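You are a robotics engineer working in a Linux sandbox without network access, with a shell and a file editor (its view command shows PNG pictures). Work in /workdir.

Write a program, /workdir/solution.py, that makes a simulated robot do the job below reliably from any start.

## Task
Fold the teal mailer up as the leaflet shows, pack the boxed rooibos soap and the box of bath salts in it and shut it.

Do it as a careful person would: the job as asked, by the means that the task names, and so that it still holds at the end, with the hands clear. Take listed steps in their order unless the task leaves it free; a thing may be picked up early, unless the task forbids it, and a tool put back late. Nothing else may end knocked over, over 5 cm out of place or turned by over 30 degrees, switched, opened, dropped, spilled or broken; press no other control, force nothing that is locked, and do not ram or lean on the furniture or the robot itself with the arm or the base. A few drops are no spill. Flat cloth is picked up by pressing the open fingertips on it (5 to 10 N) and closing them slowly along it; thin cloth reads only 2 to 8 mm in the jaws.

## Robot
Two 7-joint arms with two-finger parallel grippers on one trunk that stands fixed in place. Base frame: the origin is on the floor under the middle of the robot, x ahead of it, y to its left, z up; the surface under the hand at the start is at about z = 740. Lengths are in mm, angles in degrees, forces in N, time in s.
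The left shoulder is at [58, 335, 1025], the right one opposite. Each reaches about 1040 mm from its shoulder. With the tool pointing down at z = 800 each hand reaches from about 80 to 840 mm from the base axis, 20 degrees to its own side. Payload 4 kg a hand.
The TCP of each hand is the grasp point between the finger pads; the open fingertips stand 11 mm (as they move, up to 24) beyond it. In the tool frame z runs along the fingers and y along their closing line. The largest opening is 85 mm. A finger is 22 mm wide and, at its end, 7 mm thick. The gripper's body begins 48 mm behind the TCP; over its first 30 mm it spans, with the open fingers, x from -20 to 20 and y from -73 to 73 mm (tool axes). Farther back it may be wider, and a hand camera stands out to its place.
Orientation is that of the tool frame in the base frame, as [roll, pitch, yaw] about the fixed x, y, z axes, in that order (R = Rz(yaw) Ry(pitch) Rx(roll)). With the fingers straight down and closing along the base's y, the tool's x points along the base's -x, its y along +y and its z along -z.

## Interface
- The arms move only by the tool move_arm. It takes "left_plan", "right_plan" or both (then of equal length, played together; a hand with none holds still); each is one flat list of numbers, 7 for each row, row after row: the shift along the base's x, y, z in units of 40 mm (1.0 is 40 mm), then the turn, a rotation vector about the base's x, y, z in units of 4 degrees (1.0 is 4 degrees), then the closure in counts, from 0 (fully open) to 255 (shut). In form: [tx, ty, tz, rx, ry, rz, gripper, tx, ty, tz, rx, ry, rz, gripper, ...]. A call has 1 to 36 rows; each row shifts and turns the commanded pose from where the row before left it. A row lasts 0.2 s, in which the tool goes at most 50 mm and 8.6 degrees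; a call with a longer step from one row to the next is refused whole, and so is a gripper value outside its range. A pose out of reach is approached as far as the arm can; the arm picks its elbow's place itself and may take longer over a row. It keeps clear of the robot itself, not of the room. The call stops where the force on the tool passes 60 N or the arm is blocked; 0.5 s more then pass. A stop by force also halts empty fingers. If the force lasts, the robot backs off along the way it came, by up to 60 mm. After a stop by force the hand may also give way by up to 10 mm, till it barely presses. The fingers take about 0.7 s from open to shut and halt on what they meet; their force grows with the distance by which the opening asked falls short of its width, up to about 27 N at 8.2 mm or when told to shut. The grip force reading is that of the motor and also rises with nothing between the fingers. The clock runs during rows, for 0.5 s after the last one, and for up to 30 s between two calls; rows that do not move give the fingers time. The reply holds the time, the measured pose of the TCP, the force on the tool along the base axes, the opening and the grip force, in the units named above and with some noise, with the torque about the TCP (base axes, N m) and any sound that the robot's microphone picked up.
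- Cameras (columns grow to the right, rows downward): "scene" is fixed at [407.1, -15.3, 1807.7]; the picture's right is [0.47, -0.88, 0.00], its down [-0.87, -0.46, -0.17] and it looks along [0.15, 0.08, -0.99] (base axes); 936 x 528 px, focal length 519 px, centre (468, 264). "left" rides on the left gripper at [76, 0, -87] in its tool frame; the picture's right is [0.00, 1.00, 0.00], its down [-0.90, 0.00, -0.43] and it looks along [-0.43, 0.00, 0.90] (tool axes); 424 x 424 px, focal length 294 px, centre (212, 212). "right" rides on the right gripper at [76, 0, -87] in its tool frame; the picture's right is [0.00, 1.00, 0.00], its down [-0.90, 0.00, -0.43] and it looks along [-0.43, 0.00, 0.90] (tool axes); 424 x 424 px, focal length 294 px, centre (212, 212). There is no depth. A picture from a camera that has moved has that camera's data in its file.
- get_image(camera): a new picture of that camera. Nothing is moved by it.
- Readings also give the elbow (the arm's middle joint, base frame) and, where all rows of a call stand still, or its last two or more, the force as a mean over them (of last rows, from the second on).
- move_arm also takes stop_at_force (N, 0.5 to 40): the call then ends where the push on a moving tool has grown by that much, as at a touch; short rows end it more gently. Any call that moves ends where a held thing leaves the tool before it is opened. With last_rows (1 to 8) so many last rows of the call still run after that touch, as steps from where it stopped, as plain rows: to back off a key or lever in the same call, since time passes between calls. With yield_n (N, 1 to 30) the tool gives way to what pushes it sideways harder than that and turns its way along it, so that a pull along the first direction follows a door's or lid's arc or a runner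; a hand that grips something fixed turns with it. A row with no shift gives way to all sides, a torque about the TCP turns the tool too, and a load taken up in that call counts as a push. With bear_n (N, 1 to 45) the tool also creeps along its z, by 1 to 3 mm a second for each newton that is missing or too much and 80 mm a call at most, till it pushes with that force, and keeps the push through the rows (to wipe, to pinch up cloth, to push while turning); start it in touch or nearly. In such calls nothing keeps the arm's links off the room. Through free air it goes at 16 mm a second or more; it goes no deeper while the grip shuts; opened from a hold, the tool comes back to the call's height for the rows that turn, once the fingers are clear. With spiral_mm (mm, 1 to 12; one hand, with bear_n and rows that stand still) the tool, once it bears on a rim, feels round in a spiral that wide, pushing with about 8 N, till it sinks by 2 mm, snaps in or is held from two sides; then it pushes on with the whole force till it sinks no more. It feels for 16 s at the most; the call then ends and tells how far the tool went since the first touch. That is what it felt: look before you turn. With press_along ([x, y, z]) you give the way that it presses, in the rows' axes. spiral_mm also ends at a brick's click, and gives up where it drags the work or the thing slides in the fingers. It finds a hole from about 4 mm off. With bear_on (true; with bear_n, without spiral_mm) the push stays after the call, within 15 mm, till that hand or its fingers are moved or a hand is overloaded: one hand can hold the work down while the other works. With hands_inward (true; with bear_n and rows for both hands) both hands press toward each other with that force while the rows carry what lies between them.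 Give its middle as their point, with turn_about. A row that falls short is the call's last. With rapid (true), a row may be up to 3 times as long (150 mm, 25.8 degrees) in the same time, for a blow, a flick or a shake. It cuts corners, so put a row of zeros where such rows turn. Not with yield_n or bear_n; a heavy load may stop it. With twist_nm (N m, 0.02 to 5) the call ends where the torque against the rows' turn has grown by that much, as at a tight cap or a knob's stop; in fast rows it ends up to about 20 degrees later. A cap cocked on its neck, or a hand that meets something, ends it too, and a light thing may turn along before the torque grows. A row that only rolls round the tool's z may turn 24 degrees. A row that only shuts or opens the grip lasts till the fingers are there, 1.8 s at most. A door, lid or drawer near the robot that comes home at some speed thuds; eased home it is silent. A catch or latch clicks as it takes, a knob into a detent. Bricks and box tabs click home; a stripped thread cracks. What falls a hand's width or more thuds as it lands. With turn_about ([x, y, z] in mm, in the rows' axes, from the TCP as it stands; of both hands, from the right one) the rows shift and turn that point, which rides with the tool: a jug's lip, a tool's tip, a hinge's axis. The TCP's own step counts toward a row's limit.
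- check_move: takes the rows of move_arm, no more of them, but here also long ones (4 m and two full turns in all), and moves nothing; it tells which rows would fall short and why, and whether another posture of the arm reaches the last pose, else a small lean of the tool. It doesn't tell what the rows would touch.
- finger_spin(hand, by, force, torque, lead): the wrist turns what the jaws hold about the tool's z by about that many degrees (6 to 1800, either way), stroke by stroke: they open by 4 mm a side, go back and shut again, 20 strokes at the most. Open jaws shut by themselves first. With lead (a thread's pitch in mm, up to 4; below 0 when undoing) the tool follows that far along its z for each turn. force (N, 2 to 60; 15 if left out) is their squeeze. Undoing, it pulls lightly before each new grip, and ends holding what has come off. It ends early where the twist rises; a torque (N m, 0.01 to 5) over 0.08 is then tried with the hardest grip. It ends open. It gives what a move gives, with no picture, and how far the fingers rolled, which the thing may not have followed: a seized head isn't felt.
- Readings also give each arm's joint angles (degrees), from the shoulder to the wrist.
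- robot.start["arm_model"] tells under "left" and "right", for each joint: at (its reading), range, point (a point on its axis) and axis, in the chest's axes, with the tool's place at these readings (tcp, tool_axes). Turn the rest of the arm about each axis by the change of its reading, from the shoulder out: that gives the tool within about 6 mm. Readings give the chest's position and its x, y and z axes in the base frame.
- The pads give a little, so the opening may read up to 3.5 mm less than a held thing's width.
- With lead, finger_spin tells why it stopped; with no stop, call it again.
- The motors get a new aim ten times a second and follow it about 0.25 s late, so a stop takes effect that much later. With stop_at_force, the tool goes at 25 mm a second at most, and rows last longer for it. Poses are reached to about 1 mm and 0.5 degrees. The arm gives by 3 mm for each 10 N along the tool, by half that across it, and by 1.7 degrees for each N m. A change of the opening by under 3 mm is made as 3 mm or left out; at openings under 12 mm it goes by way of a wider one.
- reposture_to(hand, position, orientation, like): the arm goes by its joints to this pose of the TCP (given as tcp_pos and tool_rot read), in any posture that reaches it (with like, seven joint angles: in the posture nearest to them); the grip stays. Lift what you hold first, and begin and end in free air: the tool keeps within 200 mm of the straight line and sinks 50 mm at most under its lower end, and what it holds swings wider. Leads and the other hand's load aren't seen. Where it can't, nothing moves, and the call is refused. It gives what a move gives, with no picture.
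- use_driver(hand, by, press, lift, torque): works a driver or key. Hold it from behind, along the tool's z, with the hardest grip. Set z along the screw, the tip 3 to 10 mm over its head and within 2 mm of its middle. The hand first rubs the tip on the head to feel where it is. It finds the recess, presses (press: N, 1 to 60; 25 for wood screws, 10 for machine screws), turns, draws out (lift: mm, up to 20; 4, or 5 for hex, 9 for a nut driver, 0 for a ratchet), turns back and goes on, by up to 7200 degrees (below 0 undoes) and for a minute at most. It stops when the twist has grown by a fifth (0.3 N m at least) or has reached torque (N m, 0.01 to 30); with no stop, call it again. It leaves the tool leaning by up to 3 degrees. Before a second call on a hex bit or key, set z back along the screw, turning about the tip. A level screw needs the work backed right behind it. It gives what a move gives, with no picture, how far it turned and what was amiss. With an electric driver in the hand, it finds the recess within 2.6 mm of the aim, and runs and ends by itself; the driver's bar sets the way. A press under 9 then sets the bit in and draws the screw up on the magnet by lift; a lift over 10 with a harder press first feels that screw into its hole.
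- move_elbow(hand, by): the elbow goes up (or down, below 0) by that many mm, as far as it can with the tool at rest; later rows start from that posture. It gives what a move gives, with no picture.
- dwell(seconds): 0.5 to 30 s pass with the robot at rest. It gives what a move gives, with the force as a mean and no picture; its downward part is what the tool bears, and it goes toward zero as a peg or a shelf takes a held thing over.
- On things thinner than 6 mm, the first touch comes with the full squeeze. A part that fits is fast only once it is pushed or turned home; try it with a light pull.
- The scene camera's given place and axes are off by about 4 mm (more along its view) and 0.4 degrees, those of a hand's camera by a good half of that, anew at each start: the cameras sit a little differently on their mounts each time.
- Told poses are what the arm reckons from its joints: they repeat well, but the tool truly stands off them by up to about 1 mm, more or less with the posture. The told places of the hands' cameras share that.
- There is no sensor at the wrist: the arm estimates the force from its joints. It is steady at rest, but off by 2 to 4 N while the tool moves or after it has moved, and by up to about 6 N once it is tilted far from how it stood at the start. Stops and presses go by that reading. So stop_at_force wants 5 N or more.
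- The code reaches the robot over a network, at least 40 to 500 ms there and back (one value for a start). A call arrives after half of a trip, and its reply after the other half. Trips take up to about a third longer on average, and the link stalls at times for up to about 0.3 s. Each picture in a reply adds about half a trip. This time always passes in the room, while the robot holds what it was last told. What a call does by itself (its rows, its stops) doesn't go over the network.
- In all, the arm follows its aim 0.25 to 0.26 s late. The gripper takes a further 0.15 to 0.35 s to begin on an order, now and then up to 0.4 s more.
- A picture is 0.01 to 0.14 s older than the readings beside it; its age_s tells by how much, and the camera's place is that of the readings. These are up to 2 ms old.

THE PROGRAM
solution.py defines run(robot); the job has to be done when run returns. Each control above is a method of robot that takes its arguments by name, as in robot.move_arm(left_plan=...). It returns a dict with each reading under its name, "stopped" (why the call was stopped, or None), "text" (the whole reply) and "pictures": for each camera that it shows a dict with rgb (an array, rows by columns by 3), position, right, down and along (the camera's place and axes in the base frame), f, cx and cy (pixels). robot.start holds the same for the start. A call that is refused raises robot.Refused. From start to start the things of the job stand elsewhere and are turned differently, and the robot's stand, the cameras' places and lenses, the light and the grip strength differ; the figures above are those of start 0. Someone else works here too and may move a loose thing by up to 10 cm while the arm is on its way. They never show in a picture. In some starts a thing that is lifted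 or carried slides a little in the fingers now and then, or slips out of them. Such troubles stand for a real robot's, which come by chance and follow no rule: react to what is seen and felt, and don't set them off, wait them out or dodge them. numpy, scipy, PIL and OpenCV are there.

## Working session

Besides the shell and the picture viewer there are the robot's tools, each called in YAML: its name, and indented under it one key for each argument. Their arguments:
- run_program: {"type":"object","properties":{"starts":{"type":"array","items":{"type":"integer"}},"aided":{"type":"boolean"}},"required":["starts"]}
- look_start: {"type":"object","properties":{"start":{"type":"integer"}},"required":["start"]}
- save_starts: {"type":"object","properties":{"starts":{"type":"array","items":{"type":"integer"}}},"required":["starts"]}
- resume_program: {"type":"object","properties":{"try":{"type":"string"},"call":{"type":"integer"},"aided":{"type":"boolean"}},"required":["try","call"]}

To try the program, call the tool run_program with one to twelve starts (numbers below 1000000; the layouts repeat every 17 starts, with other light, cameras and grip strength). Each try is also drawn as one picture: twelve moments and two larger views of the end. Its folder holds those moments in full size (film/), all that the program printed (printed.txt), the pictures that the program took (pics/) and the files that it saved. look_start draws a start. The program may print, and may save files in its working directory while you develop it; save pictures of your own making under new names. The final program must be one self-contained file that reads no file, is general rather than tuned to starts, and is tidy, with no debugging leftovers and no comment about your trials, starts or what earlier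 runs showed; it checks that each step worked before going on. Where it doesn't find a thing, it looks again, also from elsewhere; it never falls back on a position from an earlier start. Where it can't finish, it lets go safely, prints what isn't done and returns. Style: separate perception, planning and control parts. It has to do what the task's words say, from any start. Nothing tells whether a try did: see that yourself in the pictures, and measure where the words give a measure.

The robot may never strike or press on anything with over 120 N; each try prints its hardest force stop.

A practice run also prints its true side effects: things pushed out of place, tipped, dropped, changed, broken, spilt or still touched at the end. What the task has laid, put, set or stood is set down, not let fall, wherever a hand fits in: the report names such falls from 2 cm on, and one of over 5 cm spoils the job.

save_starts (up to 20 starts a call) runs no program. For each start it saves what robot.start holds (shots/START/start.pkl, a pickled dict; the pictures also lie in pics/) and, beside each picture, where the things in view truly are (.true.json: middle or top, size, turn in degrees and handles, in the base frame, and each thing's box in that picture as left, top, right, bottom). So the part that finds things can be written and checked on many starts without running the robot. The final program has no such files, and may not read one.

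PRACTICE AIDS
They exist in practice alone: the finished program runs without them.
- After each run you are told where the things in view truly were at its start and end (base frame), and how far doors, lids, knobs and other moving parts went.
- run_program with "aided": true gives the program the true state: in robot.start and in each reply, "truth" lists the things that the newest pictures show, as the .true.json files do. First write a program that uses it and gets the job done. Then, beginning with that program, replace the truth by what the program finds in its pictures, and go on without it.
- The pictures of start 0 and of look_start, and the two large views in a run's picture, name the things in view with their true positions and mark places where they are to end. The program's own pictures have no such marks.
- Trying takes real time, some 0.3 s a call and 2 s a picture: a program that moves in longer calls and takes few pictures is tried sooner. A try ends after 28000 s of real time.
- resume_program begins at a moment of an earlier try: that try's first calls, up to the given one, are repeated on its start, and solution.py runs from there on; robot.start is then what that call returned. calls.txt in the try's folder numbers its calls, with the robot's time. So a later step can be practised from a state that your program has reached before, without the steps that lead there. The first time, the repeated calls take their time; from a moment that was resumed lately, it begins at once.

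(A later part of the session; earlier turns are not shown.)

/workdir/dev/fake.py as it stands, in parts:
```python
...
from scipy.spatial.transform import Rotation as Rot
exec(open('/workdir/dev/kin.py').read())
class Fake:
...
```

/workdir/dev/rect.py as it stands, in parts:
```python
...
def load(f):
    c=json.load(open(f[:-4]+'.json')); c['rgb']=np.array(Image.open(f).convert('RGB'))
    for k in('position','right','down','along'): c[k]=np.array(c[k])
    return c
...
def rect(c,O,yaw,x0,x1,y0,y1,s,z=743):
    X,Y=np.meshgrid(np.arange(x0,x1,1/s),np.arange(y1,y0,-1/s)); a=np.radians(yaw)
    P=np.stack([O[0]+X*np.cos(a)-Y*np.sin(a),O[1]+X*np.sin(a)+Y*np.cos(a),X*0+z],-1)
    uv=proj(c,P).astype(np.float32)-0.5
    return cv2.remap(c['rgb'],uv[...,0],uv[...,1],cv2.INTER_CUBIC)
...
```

```bash
cd /workdir; cut -c1-190 runs/053_start3/printed.txt | head -100
```

```text
  see scene [2.6 3.6] 1.5 bw=91 fw=91 lbe=79 lfe=79 lid=-6 riw=126 row=90 rwt=47
  TXT ['heard: click, click']
down #89 t=202.5 r [95.2 24.8 16.4] e [-5.   4.8 30. ] F [ 2.2  2.9 43.9] w 9.6 
  see scene [-0.1  5.9] 0.0 bw=91 fw=91 lbe=79 lfe=80 lid=-5 riw=88 row=90 rwt=92
off #91 t=206.1 r [93.4 24.3 31.4] e [-1.1 -0.7  1.4] F [-0.1  3.3 -4.5] w 24.8 
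  see scene [0.3 6.5] 0.1 bw=91 fw=91 lbe=79 lfe=80 lid=-5 riw=88 row=90 rwt=92
carried #94 t=213.0 l [-232.    -2.9  100.2] e [-1.   0.1  0.2] F [-1.5  0.8  0.8] w 0.0 [ 22  40  43  96 -31  57 -60]
carried #94 t=213.0 r [ 94.3 -19.8  96.5] e [-0.1  0.3  1.5] F [-0.2  2.1 -3.6] w 25.6 [  16   66  -72  105  106   87 -121]
  see scene [-0.8  6.2] 0.4 bw=91 fw=91 lbe=79 lfe=80 lid=-5 riw=89 row=90 rwt=90
  elbow 221.2 [343.9, -195.9, 1305.0] time_s: 221.2
hold #98 t=223.3 l [-231.2   -8.   100.6] e [-0.9 -0.4  0.6] F [-1.4  0.7  0.7] w 0.0 [ 22  40  43  96 -31  57 -60]
hold #98 t=223.3 r [ 29.7 -12.3   5.3] e [-5.7  5.7 24.6] F [ 1.8  0.4 29.3] w 0.0 [  26   56  -16   77   -4   37 -120]
  see left [-0.  -0.3] -0.1 bw=91 fw=89 lbe=79 lfe=80 lid=-5 riw=89 row=90 rwt=90
  see right [-0.  -0.3] -0.1 bw=91 fw=88 lbe=79 lfe=80 lid=-5 row=90 rwt=90
  see scene [-0.  -0.3] -0.1 bw=91 fw=88 lbe=79 lfe=80 lid=-5 row=90 rwt=90
push #103 t=231.4 l [-212.    -3.6   54. ] e [-5.5  1.8  4.8] F [-8.5  2.8  7.6] w 0.0 [ 38  49  49  97 -26  50 -73]
  see scene [ 0. -0.] 0.0 bw=91 fw=88 lbe=79 lfe=80 liw=52 lwt=7 lid=-5 row=90 rwt=90
creased #105 t=233.6 l [-261.8   -2.4   39.9] e [-0.9  0.3  0.3] F [-0.5  0.6  0.4] w 0.0 
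  see scene [ 0. -0.] 0.0 bw=91 fw=88 lbe=79 lfe=80 liw=24 lid=-5 row=90 rwt=90
  see left [ 0. -0.] 0.0 bw=91 fw=88 lbe=79 lfe=80 liw=24 lid=-5 row=90 rwt=90
pinch #108 t=241.2 l [-191.6  -27.7   33.4] e [2.1 0.2 1.2] F [3.9 2.1 3. ] w 2.9 [-30  52  -8  94 -36  58  50]
  see scene [ 0.2 -0. ] 0.1 bw=91 fw=88 lbe=79 lfe=80 liw=39 low=3 lwt=7 lid=-5 row=90 rwt=90
100 #110 t=244.4 l [-163.1  -27.1   41.7] e [3.3 0.  1.4] F [ 5.4 -1.7  0.1] w 3.2 
  see scene [ 0.2 -0. ] 0.1 bw=91 fw=88 lbe=79 lfe=80 liw=85 low=2 lwt=10 lid=-5 row=90 rwt=90
lifted #112 t=249.7 l [-97.1 -26.9 110.6] e [-1.9  0.7 -0.1] F [-2.2 -1.  -9.8] w 2.9 [ 40  38  29  92  -4  58 -14]
  see scene [0.2 0.2] -0.2 bw=88 fw=88 lfe=89 liw=22 low=83 lid=-5 row=90 rwt=90
off #114 t=253.6 l [-156.5  -26.7  135.6] e [-1.3  1.2  0. ] F [0.1 1.6 0. ] w 49.6 
  see scene [ 0.2 -0. ] 0.1 bw=88 fw=88 lbe=84 lfe=84 liw=41 low=41 lid=-5 row=90 rwt=90
  see left [ 0.2 -0. ] 0.1 bw=88 fw=88 lbe=84 lfe=84 liw=41 low=41 lid=-5 row=90 rwt=90
near #117 t=259.3 l [-107.5    8.2   71.3] e [-0.7  1.4  0.5] F [-1.9  3.3  3.3] w 80.3 [-59  72 -60 119 -44   3  94]
  see scene [ 0.2 -0. ] 0.1 bw=88 fw=88 lbe=89 lfe=89 liw=66 low=82 lwt=6 lid=-5 row=90 rwt=90
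up #119 t=261.6 l [-80.   20.3  61.6] e [-1.2  1.8  0.9] F [-0.9  1.2  3.2] w 47.7 [-47  69 -68 130 -38 -36  71]
  see scene [ 0.2 -0. ] 0.1 bw=88 fw=88 lbe=89 lfe=89 liw=94 low=88 lwt=10 lid=-5 row=90 rwt=90
shut #121 t=266.6 l [-95.1  26.8  30.3] e [-0.1  1.7  2.2] F [0.8 0.1 3.5] w 9.1 [-21  64 -61 130 -51 -68  56]
  see scene [ 0.2 -0. ] 0.1 bw=88 fw=88 lbe=90 lfe=90 liw=121 low=90 lwt=58 lid=-5 row=90 rwt=90
  TXT ['heard: click, click', 'stopped in row 8 (left hand): the held thing left the tool; the commanded pose is now the measured one']
down #124 t=271.4 l [-95.4  25.6  16.3] e [ 2.7  8.  27.1] F [-4.1  7.3 49.1] w 9.6 
  see scene [-0.   0.4] -0.1 bw=89 fw=88 lbe=90 lfe=90 liw=86 low=90 lwt=94 lid=-5 row=90 rwt=90
off #126 t=274.1 l [-94.8  25.6  29.5] e [-0.4  0.3 -0.8] F [-1.4  2.  -1.2] w 24.8 
  see scene [-0.   0.2] 0.3 bw=89 fw=88 lbe=90 lfe=90 liw=86 low=90 lwt=93 lid=-5 row=90 rwt=90
clear #129 t=292.6 l [-300.2   20.3  199.7] e [-0.2  0.3 -0.3] F [-0.4  1.2  2.5] w 0.0 [-52  59 -43  60 -10  89 -68]
clear #129 t=292.6 r [199.9 -20.  129. ] e [-0. -0. -1.] F [-0.8  0.5 -2.3] w 0.0 [  4  40 -32  85  14  55 -56]
  see scene [ 0.2 -0. ] 0.1 bw=89 fw=89 lbe=90 low=90 lwt=93 lid=-5 row=90 rwt=90
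  see left [0.1 0.1] -0.1 bw=89 fw=89 lid=-5 rbe=90 rfe=90 riw=89 row=90 rwt=90
  see right [0.1 0.1] -0.1 bw=89 fw=89 lid=-5 rbe=90 rfe=90 riw=89 row=90 rwt=90
  see scene [0.1 0.1] -0.1 bw=89 fw=89 lid=-5 rbe=90 rfe=90 riw=89 row=90 rwt=90
grip #134 t=298.8 r [326.3 -88.3  13. ] e [-0.5 -0.7 -1.6] F [-0.3  1.2 -1.8] w 52.0 [-21  63 -68 109  68  63 -32]
17.9
in #135 t=306.3 r [-31.1  -5.4   9.8] e [-1.1 -1.3 -2. ] F [-0.3  2.5 -2. ] w 52.0 [ 26  84 -83  45  79  86 110]
  see right [0. 0.] 0.0 bw=89 fw=89 liw=86 low=90 lwt=93 lid=-5 rbe=90 rfe=90 riw=89 row=90 rwt=90
out #137 t=310.3 r [199.8 -26.4 108.9] e [-0.2 -1.4 -1.2] F [ 0.5  3.7 -1.4] w 85.1 
  see scene [0.1 0.1] -0.1 bw=89 fw=89 lid=-5 rbe=90 rfe=90 riw=89 row=90 rwt=90
grip #139 t=316.0 r [391.5 -23.6  13.2] e [-0.8 -1.3 -1.6] F [-1.1 -0.9 -2.8] w 45.1 [  9  42   2 101  -2  37  38]
12.2
in #140 t=323.1 r [31.2 -5.5  9.4] e [-0.8 -1.4 -2.1] F [ 0.4  3.4 -1.6] w 45.1 [ 34  67 -27  49  29  72 124]
  see right [-0.9 -0.1] 0.1 bw=89 fw=89 liw=86 low=90 lwt=93 lid=-5 rbe=90 rfe=90 riw=89 row=90 rwt=90
out #142 t=327.3 r [198.5 -26.7 107.9] e [-1.6 -1.7 -2. ] F [-0.4  3.2 -1.2] w 84.8 
  see scene [-1.  0.] 0.0 bw=89 fw=89 lid=-5 rbe=90 rfe=90 riw=89 row=90 rwt=90
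  see left [0. 0.] 0.0 bw=89 fw=89 lid=-5 rbe=90 rfe=90 riw=89 row=90 rwt=90
  see right [0. 0.] 0.0 bw=89 fw=89 lid=-5 rbe=90 rfe=90 riw=89 row=90 rwt=90
  see scene [0. 0.] 0.0 bw=89 fw=89 lid=-5 rbe=90 rfe=90 riw=89 row=90 rwt=90
tuck #147 t=340.1 l [-187.9  104.5  133.6] e [-0.4  0.   0. ] F [-0.2  2.9  3.5] w 20.0 [-41  86 -48  42 -24  94 -68]
tuck #147 t=340.1 r [ 45.3  68.5 202.9] e [-1.6 -1.3 -1.9] F [-2.2  1.8 -0.8] w 3.2 [ 11  63   5  79 -96  84 -43]
  see scene [0.6 0.1] -0.2 bw=89 liw=86 low=90 lwt=93 lid=-3 rbe=90 riw=90 row=90 rwt=90
bent #149 t=344.1 r [ 45.2  39.6 177.5] e [-2.7 -2.2  6.1] F [0.2 3.6 7. ] w 3.2 [  14   65    8   91 -108   91   68]
  see scene [0.2 1.1] -0.8 bw=89 low=90 lwt=93 rbe=90 rfe=90 riw=90 row=90 rwt=90 tf=94
rest #151 t=346.7 r [ 45.5  47.1 195.2] e [-2.2 -1.8  4.6] F [-2.2  3.9  4.2] w 3.2 
  see scene [0.5 0.8] -0.5 bw=89 low=90 lwt=93 lid=-2 rbe=90 rfe=90 riw=90 row=90 rwt=90 tf=50
wing90 #153 t=350.3 l [-89.7  57.7 137.1] e [-0.9  0.8  0.3] F [-2.6  3.3  4.4] w 60.0 [-44  80 -50  70 -25  72 -63]
  see scene [ 1.3 -0.7] 0.6 bw=90 liw=86 llw=89 low=90 lwt=93 lid=-2 rbe=90 riw=90 row=90 rwt=90 tf=50
wing #155 t=353.6 l [-52.4  58.9 137. ] e [-0.3  0.3  0.2] F [-1.6  2.6  3.7] w 14.7 [-42  81 -52  73 -26  67 -63]
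  see scene [1.2 0.8] -0.5 bw=90 liw=86 llw=160 low=90 lwt=93 lid=-3 rbe=90 riw=90 row=90 rwt=90 tf=50
off #157 t=359.4 l [-178.3   60.5  136.7] e [-1.   0.2 -0. ] F [0.  2.6 4.6] w 54.1 
  see scene [1.3 0.1] -0.3 bw=90 liw=86 llw=92 low=90 lwt=93 lid=-3 rbe=90 riw=90 row=90 rwt=90 tf=50
passed #160 t=367.7 l [-47.2  50.2 196.2] e [0.1 0.9 4.6] F [0.7 3.  9.5] w 3.2 [-50  85 -67  82 -19  58 -20]
passed #160 t=367.7 r [179.1  47.3 195.7] e [-0.9 -2.1 -1.1] F [-0.9  5.5 -3.4] w 24.8 [  1  61  10  90 -92  95  17]
  see scene [0.9 1.1] -0.8 bw=90 liw=86 llw=92 low=90 lwt=93 lid=-4 rbe=90 riw=90 row=90 rwt=90 tf=50
wing90 #162 t=372.3 r [ 88.8  55.4 135.7] e [-0.2 -1.6 -1.2] F [ 2.8  6.6 -3.8] w 60.8 [ 10  66  10  81 -94  86 -38]
  see scene [ 0.1 -0.8] -1.5 bw=90 liw=86 llw=92 lwt=93 lid=-4 rbe=90 rfe=90 riw=90 rlw=92 row=90 rwt=90 tf=51
wing #164 t=375.6 r [ 51.9  57.  135. ] e [-0.2 -1.6 -1.7] F [ 2.7  5.3 -2.4] w 16.0 [ 13  66   8  80 -96  83 -39]
  see scene [-1.1 -0.9] -0.8 bw=90 liw=86 llw=92 lwt=93 lid=-5 rbe=90 rfe=90 riw=90 rlw=160 row=90 rwt=90 tf=51
off #166 t=381.6 r [175.2  58.8 135.8] e [-2.  -1.7 -0.8] F [ 0.9  5.7 -3.1] w 53.6 
  see scene [ 0.5 -0.9] -0.8 liw=86 llw=92 low=90 lwt=93 lid=-5 rbe=90 rfe=90 riw=90 rlw=92 row=90 rwt=90 tf=52
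stop #168 t=387.1 l [-130.8   49.4  196.9] e [-0.8  0.2 -0. ] F [0.2 2.6 4.4] w 24.8 [-54  85 -65  74 -17  71 -22]
stop #168 t=387.1 r [54.1 70.  43.7] e [-0.9 -1.6 -1.3] F [-0.9  3.5 -2.2] w 0.0 [ 20  70  17  58 -72  77  12]
  see left [ 0.5 -1.7] -1.1 bw=90 fw=89 llw=92 low=90 lwt=93 lid=-5 rfe=90 riw=90 rlw=92 row=90 rwt=90 tf=49
above #170 t=394.4 l [ 39.7  64.4 220.6] e [-0.4  0.4  0.1] F [-0.5  1.5  0.4] w 44.0 [  3  61 -74  46  56 102  42]
above #170 t=394.4 r [54.1 69.6 43.5] e [-1.  -2.  -1.4] F [ 0.9  3.  -3.3] w 0.0 [ 21  70  18  58 -73  78  12]
  see scene [ 0.5 -1.8] -1.0 bw=90 fw=89 liw=86 llw=92 lwt=93 lid=-5 rfe=90 riw=90 rlw=92 row=90 rwt=90 tf=49
  see left [ 0.5 -1.7] -1.1 bw=90 fw=89 liw=86 llw=92 low=90 lwt=93 lid=-5 rfe=90 rlw=92 row=90 rwt=90 tf=49
146 #173 t=401.1 l [ 39.4 -23.5 106.2] e [-0.7  0.7  0.9] F [-0.1  0.8  2.2] w 25.6 
  see scene [ 0.7 -0.9] -0.8 bw=91 fw=90 lwt=93 lid=53 rfe=90 rlw=92 row=90 rwt=90 tf=120
162 #175 t=403.4 l [ 39.1 -33.5  83.5] e [-0.8  0.5  1.2] F [ 0.4 -0.5  2.5] w 33.3 
  see scene [ 0.5 -0.1] -0.7 bw=91 fw=90 liw=87 low=90 lwt=93 lid=68 rfe=90 rlw=92 row=90 rwt=90 tf=119
home #177 t=407.1 l [ 39.1 -65.3  59. ] e [-0.8  0.9  1. ] F [-0.2  2.6  2.2] w 70.4 
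home #177 t=407.1 r [54.2 69.5 43.5] e [-0.9 -2.1 -1.4] F [ 0.   3.7 -0.5] w 0.0 
  see scene [ 1.2 -5. ] -1.8 bw=91 fw=89 lid=88 rfe=90 rlw=92 row=90 rwt=90 tf=92
off #179 t=411.2 l [ 39.4 -65.7 169.3] e [-0.5  0.6  0.6] F [-0.8  1.4  0.1] w 70.1 
off #179 t=411.2 r [183.2  94.5 108.3] e [-1.9 -2.6 -1.6] F [-0.3  3.4 -0.6] w 0.0 
  see scene [ 1.1 -5.1] -1.7 bw=91 fw=89 liw=87 low=90 lwt=93 lid=88 rfe=90 rlw=92 row=90 rwt=90 tf=92
```

View /workdir/runs/053_start3/film.png

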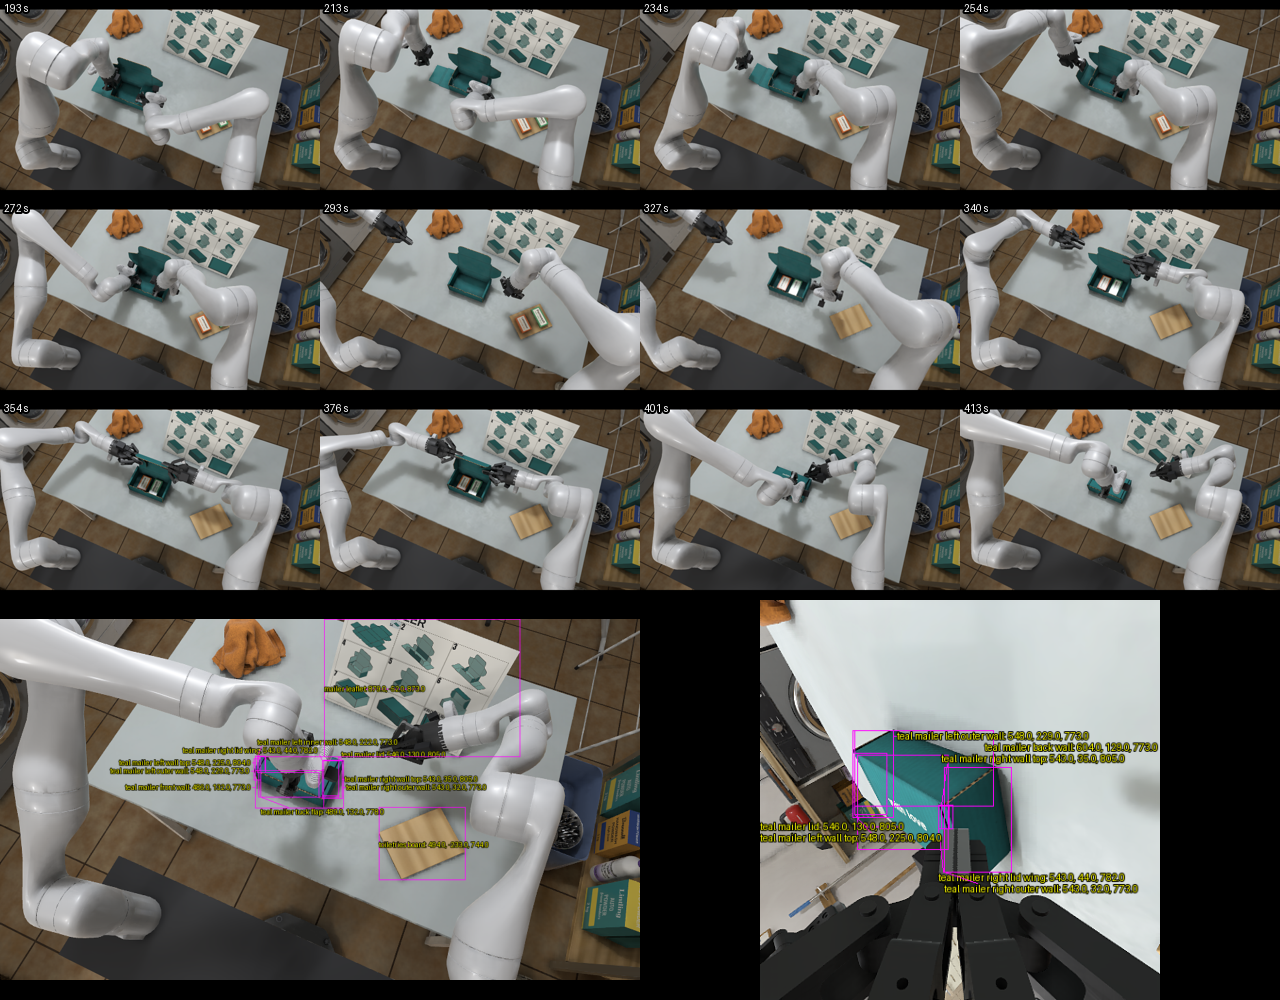

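```bash
cd /workdir && cat dev/rect.py | head -50; ls shots/0 shots/0/pics; python3 - <<'E'
import cv2,numpy as np
ims=[cv2.resize(cv2.imread(f'shots/{k}/pics/000_scene.png'),(468,264),interpolation=cv2.INTER_AREA) for k in range(16)]
cv2.imwrite('tmp/m.png',np.vstack([np.hstack(ims[4*r:4*r+4]) for r in range(4)]))
E
ls runs/053_start3/pics | grep -v scene | grep png; ls runs/045_start8/pics | grep png | grep -v scene; cat runs/053_start3/pics/$(ls runs/053_start3/pics | grep left.json | head -1)
```

```text
import sys,json,numpy as np,cv2
from PIL import Image,ImageDraw
def load(f):
    c=json.load(open(f[:-4]+'.json')); c['rgb']=np.array(Image.open(f).convert('RGB'))
    for k in('position','right','down','along'): c[k]=np.array(c[k])
    return c
def proj(c,P):
    d=P-c['position']; z=d@c['along']
    return np.stack([c['cx']+c['f']*(d@c['right'])/z,c['cy']+c['f']*(d@c['down'])/z],-1)
def rect(c,O,yaw,x0,x1,y0,y1,s,z=743):
    X,Y=np.meshgrid(np.arange(x0,x1,1/s),np.arange(y1,y0,-1/s)); a=np.radians(yaw)
    P=np.stack([O[0]+X*np.cos(a)-Y*np.sin(a),O[1]+X*np.sin(a)+Y*np.cos(a),X*0+z],-1)
    uv=proj(c,P).astype(np.float32)-0.5
    return cv2.remap(c['rgb'],uv[...,0],uv[...,1],cv2.INTER_CUBIC)
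def grid(im,x0,x1,y0,y1,s,step=20):
    I=Image.fromarray(im);D=ImageDraw.Draw(I,'RGBA')
    for x in range(x0,x1,step):
        D.line([((x-x0)*s,0),((x-x0)*s,I.height)],fill=(255,0,0,70)); D.text(((x-x0)*s+2,2),str(x),fill=(255,255,0))
    for y in range(y1,y0,-step):
        D.line([(0,(y1-y)*s),(I.width,(y1-y)*s)],fill=(255,0,0,70)); D.text((2,(y1-y)*s+2),str(y),fill=(255,255,0))
    return I
shots/0:
pics
start.pkl

shots/0/pics:
000_left.json
000_left.png
000_left.true.json
000_right.json
000_right.png
000_right.true.json
000_scene.json
000_scene.png
000_scene.true.json
125_left.png
126_right.png
133_left.png
142_left.png
158_left.png
159_right.png
163_right.png
169_right.png
173_left.png
174_right.png
198_left.png
201_left.png
210_left.png
211_right.png
000_left.png
000_right.png
002_left.png
003_right.png
009_left.png
010_right.png
024_left.png
025_right.png
047_left.png
058_left.png
064_right.png
073_left.png
074_right.png
082_right.png
091_right.png
{"position": [541.4, 436.3, 951.6], "right": [1.0, 0.005, -0.0014], "down": [0.0052, -0.9031, 0.4295], "along": [0.0008, -0.4295, -0.9031], "f": 293.5, "cx": 212.0, "cy": 212.0, "age_s": 0.044}
```

View /workdir/tmp/m.png

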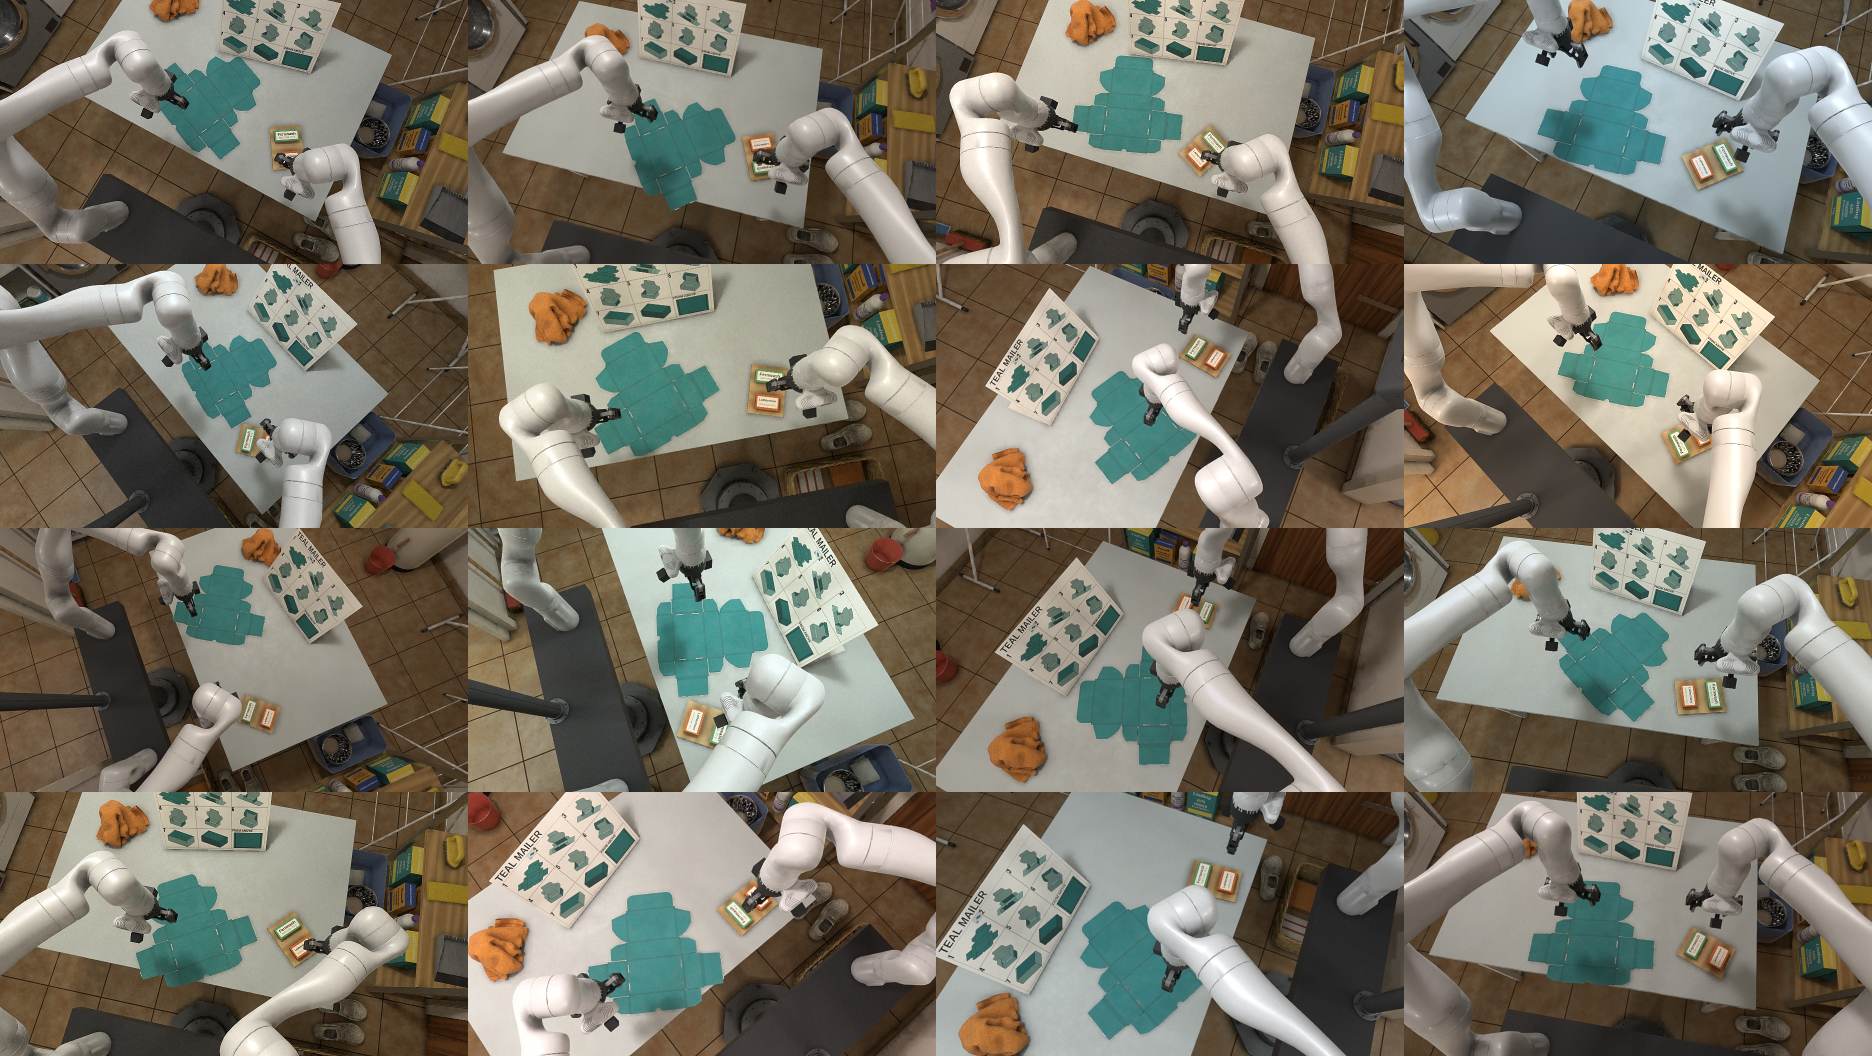

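```bash
cd /workdir && python3 - <<'E'
import cv2,numpy as np,glob
fs=sorted(glob.glob('runs/045_start8/pics/*_left.png')+glob.glob('runs/045_start8/pics/*_right.png'))[2:]+sorted(glob.glob('runs/053_start3/pics/*_left.png')+glob.glob('runs/053_start3/pics/*_right.png'))
ims=[]
for f in fs:
    im=cv2.resize(cv2.imread(f),(268,268),interpolation=cv2.INTER_AREA); cv2.putText(im,f.split('/')[-1][:-4],(4,260),0,0.6,(0,255,255),1); ims.append(im)
while len(ims)%7: ims.append(ims[0]*0)
cv2.imwrite('tmp/m.png',np.vstack([np.hstack(ims[7*r:7*r+7]) for r in range(len(ims)//7)]))
E
```

```text
(no output)
```

View /workdir/tmp/m.png

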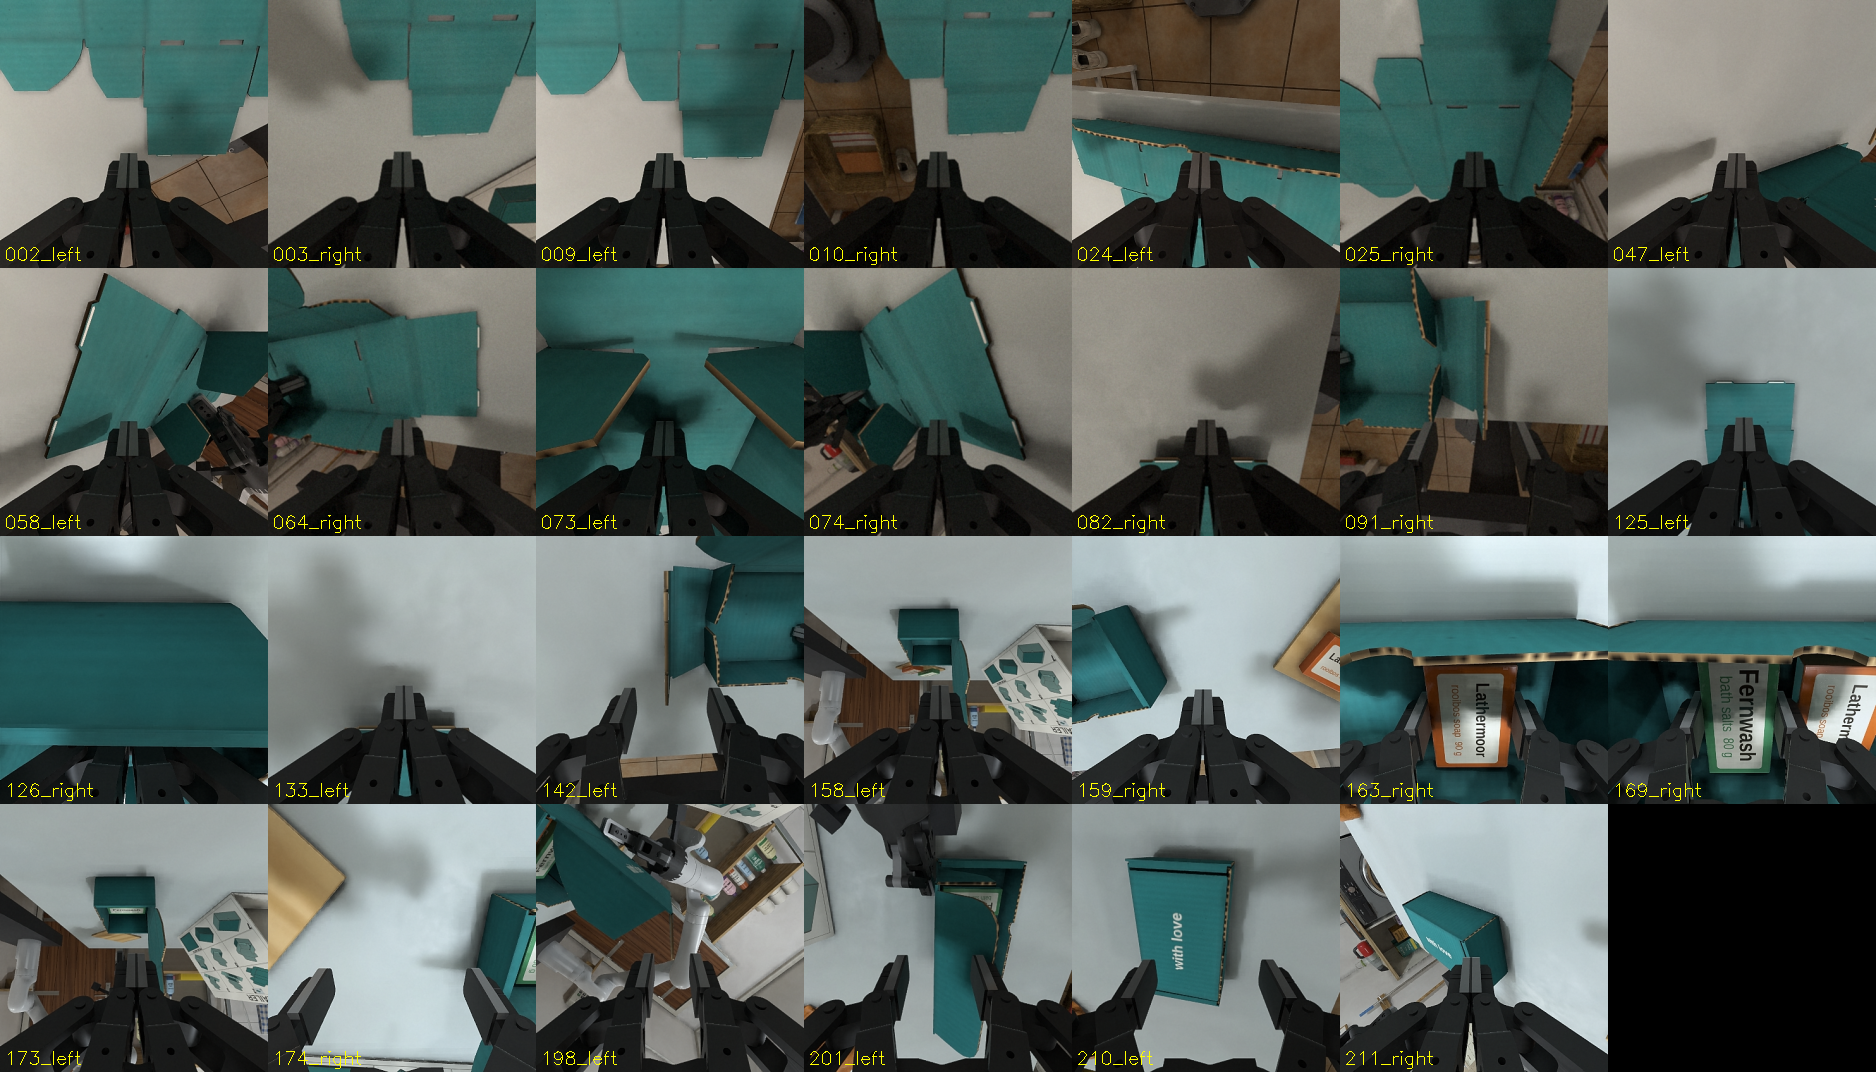

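```bash
cd /workdir && python3 - <<'E'
import json,numpy as np,glob
EDGE={0:405,1:345,2:395,3:300,4:295,5:410,6:300,7:295,8:400,9:305,10:300,11:345,12:350,13:350,14:400,15:300,16:395}
for k in range(17):
    T={}
    for c in('scene','left','right'):
        for t in json.load(open(f'shots/{k}/pics/000_{c}.true.json'))['things']: T[t['name']]=t
    g=lambda n:(np.round(T[n]['centre'][:2]).astype(int).tolist(),T[n].get('yaw')) if n in T else None
    L=T.get('mailer leaflet')
    print(k,EDGE[k],'M',g('teal mailer'),'L',g('mailer leaflet'),L and L['size'],'B',g('toiletries board'),'soap',g('boxed rooibos soap'),'salts',g('box of bath salts'))
print([n for n in T if 'teal' not in n]); print(L)
E
```

```text
0 405 M ([577, 259], -113.0) L None None B ([612, -149], -58.0) soap ([573, -173], -58.0) salts ([652, -125], -58.0)
1 345 M ([508, 151], -143.0) L None None B ([580, -239], 112.0) soap ([623, -222], 112.0) salts ([537, -256], 112.0)
2 395 M ([593, 250], -78.0) L None None B ([576, -95], -121.0) soap ([536, -72], -121.0) salts ([615, -119], -121.0)
3 300 M ([437, 169], -82.0) L None None B ([494, -233], -135.0) soap ([461, -201], -135.0) salts ([526, -266], -135.0)
4 295 M ([530, 194], -100.0) L None None B ([487, -146], 35.0) soap ([513, -184], 35.0) salts ([461, -108], 35.0)
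5 410 M ([560, 291], -70.0) L None None B ([554, -111], -107.0) soap ([510, -98], -107.0) salts ([598, -125], -107.0)
6 300 M ([470, 162], -113.0) L None None B ([425, -241], -96.0) soap ([379, -235], -96.0) salts ([470, -246], -96.0)
7 295 M ([527, 126], -60.0) L None None B ([532, -280], 67.0) soap ([575, -298], 67.0) salts ([490, -262], 67.0)
8 400 M ([611, 171], -33.0) L None None B ([610, -338], 48.0) soap ([644, -369], 48.0) salts ([576, -307], 48.0)
9 305 M ([478, 96], -107.0) L None None B ([419, -240], -129.0) soap ([383, -211], -129.0) salts ([455, -269], -129.0)
10 300 M ([509, 133], -64.0) L None None B ([527, -303], 93.0) soap ([573, -301], 93.0) salts ([482, -305], 93.0)
11 345 M ([554, 217], -129.0) L None None B ([499, -161], -168.0) soap ([490, -116], -168.0) salts ([508, -206], -168.0)
12 350 M ([477, 66], -59.0) L None None B ([585, -296], -45.0) soap ([552, -328], -45.0) salts ([617, -263], -45.0)
13 350 M ([504, 238], -123.0) L None None B ([486, -165], 2.0) soap ([488, -211], 2.0) salts ([484, -119], 2.0)
14 400 M ([593, 162], -116.0) L None None B ([530, -234], -84.0) soap ([484, -239], -84.0) salts ([576, -229], -84.0)
15 300 M ([412, 223], -84.0) L None None B ([475, -195], -21.0) soap ([459, -238], -21.0) salts ([492, -152], -21.0)
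16 395 M ([587, 207], -117.0) L None None B ([667, -163], 61.0) soap ([707, -185], 61.0) salts ([627, -141], 61.0)
['boxed rooibos soap', 'box of bath salts', 'toiletries board']
None
```

```bash
cd /workdir && python3 - <<'E'
import sys; sys.path.insert(0,'dev')
from rect import *
ims=[]
for k in range(17):
    c=load(f'shots/{k}/pics/000_scene.png')
    im=rect(c,(0,0),-90,-700,550,200,1100,0.25,z=740)
    ims.append(np.ascontiguousarray(im)); cv2.putText(ims[-1],str(k),(4,20),0,0.7,(255,255,0),2)
ims.append(ims[0]*0)
Image.fromarray(np.vstack([np.hstack(ims[6*r:6*r+6]) for r in range(3)])).save('tmp/m.png')
E
```

```text
(no output)
```

View /workdir/tmp/m.png

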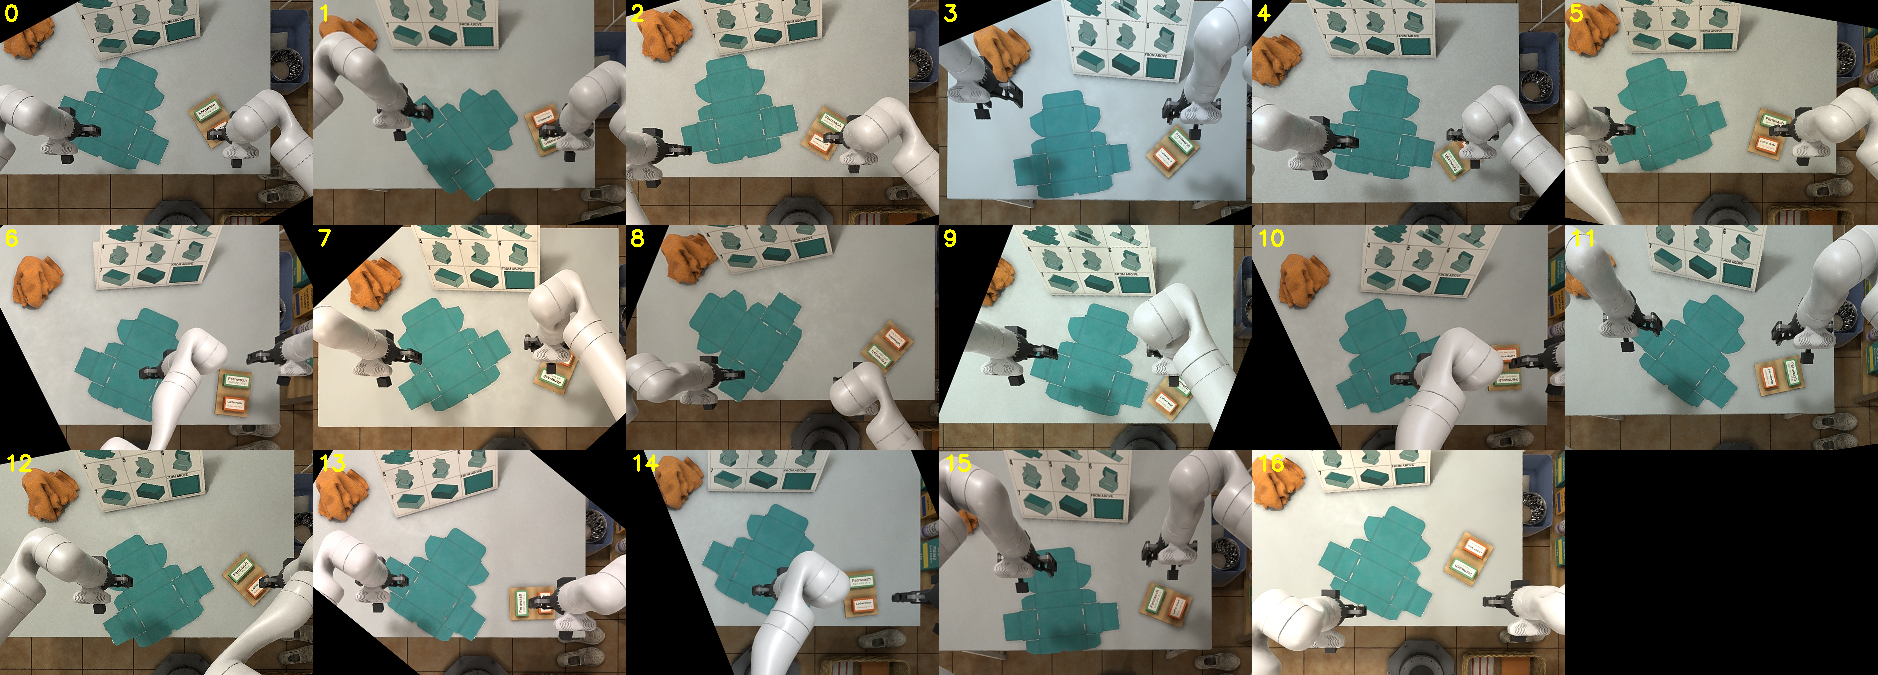

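```bash
cd /workdir && python3 - <<'E'
import sys; sys.path.insert(0,'dev')
from rect import *
import glob
fs=['runs/045_start8/pics/002_left.png','runs/045_start8/pics/073_left.png','runs/045_start8/pics/064_right.png','runs/053_start3/pics/163_right.png','runs/053_start3/pics/169_right.png','runs/053_start3/pics/159_right.png']+[f'shots/{k}/pics/000_{c}.png' for k,c in((3,'right'),(7,'right'),(8,'right'),(13,'right'),(3,'scene'),(7,'scene'),(8,'scene'),(13,'scene'))]
import matplotlib; matplotlib.use('Agg')
E
python3 - <<'E'
import sys; sys.path.insert(0,'/workdir/dev')
from rect import *
import os; os.chdir('/workdir')
fs=['runs/045_start8/pics/002_left.png','runs/045_start8/pics/073_left.png','runs/045_start8/pics/064_right.png','runs/053_start3/pics/163_right.png','runs/053_start3/pics/169_right.png','runs/053_start3/pics/159_right.png']+[f'shots/{k}/pics/000_{c}.png' for k,c in((3,'right'),(7,'right'),(8,'right'),(13,'right'),(3,'scene'),(7,'scene'),(8,'scene'),(13,'scene'))]
ims=[]
for f in fs:
    rgb=cv2.GaussianBlur(load(f)['rgb'].astype(np.float32),(0,0),0.7)
    L=np.log(rgb+6); u=(L[...,0]-L[...,1]).ravel(); v=(L[...,1]-L[...,2]).ravel()
    im=np.zeros((260,260,3),np.uint8)+40; im[130]=90; im[:,130]=90
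    for t in(-.5,.5): im[130+int(t*100)]=60; im[:,130+int(t*100)]=60
    x=np.clip(130+u*100,0,259).astype(int); y=np.clip(130-v*100,0,259).astype(int)
    H=np.zeros((260,260)); np.add.at(H,(y,x),1); ok=H[y,x]>=2
    im[y[ok],x[ok]]=np.clip(rgb.reshape(-1,3)[ok]*1.3,0,255); cv2.putText(im,f.split('/')[1][-6:]+f[-9:-4],(2,252),0,.45,(255,255,0)); ims.append(im)
Image.fromarray(np.vstack([np.hstack(ims[7*r:7*r+7]) for r in range(2)])).save('tmp/m.png')
E
```

```text
Traceback (most recent call last):
  File "<stdin>", line 5, in <module>
ModuleNotFoundError: No module named 'matplotlib'
```

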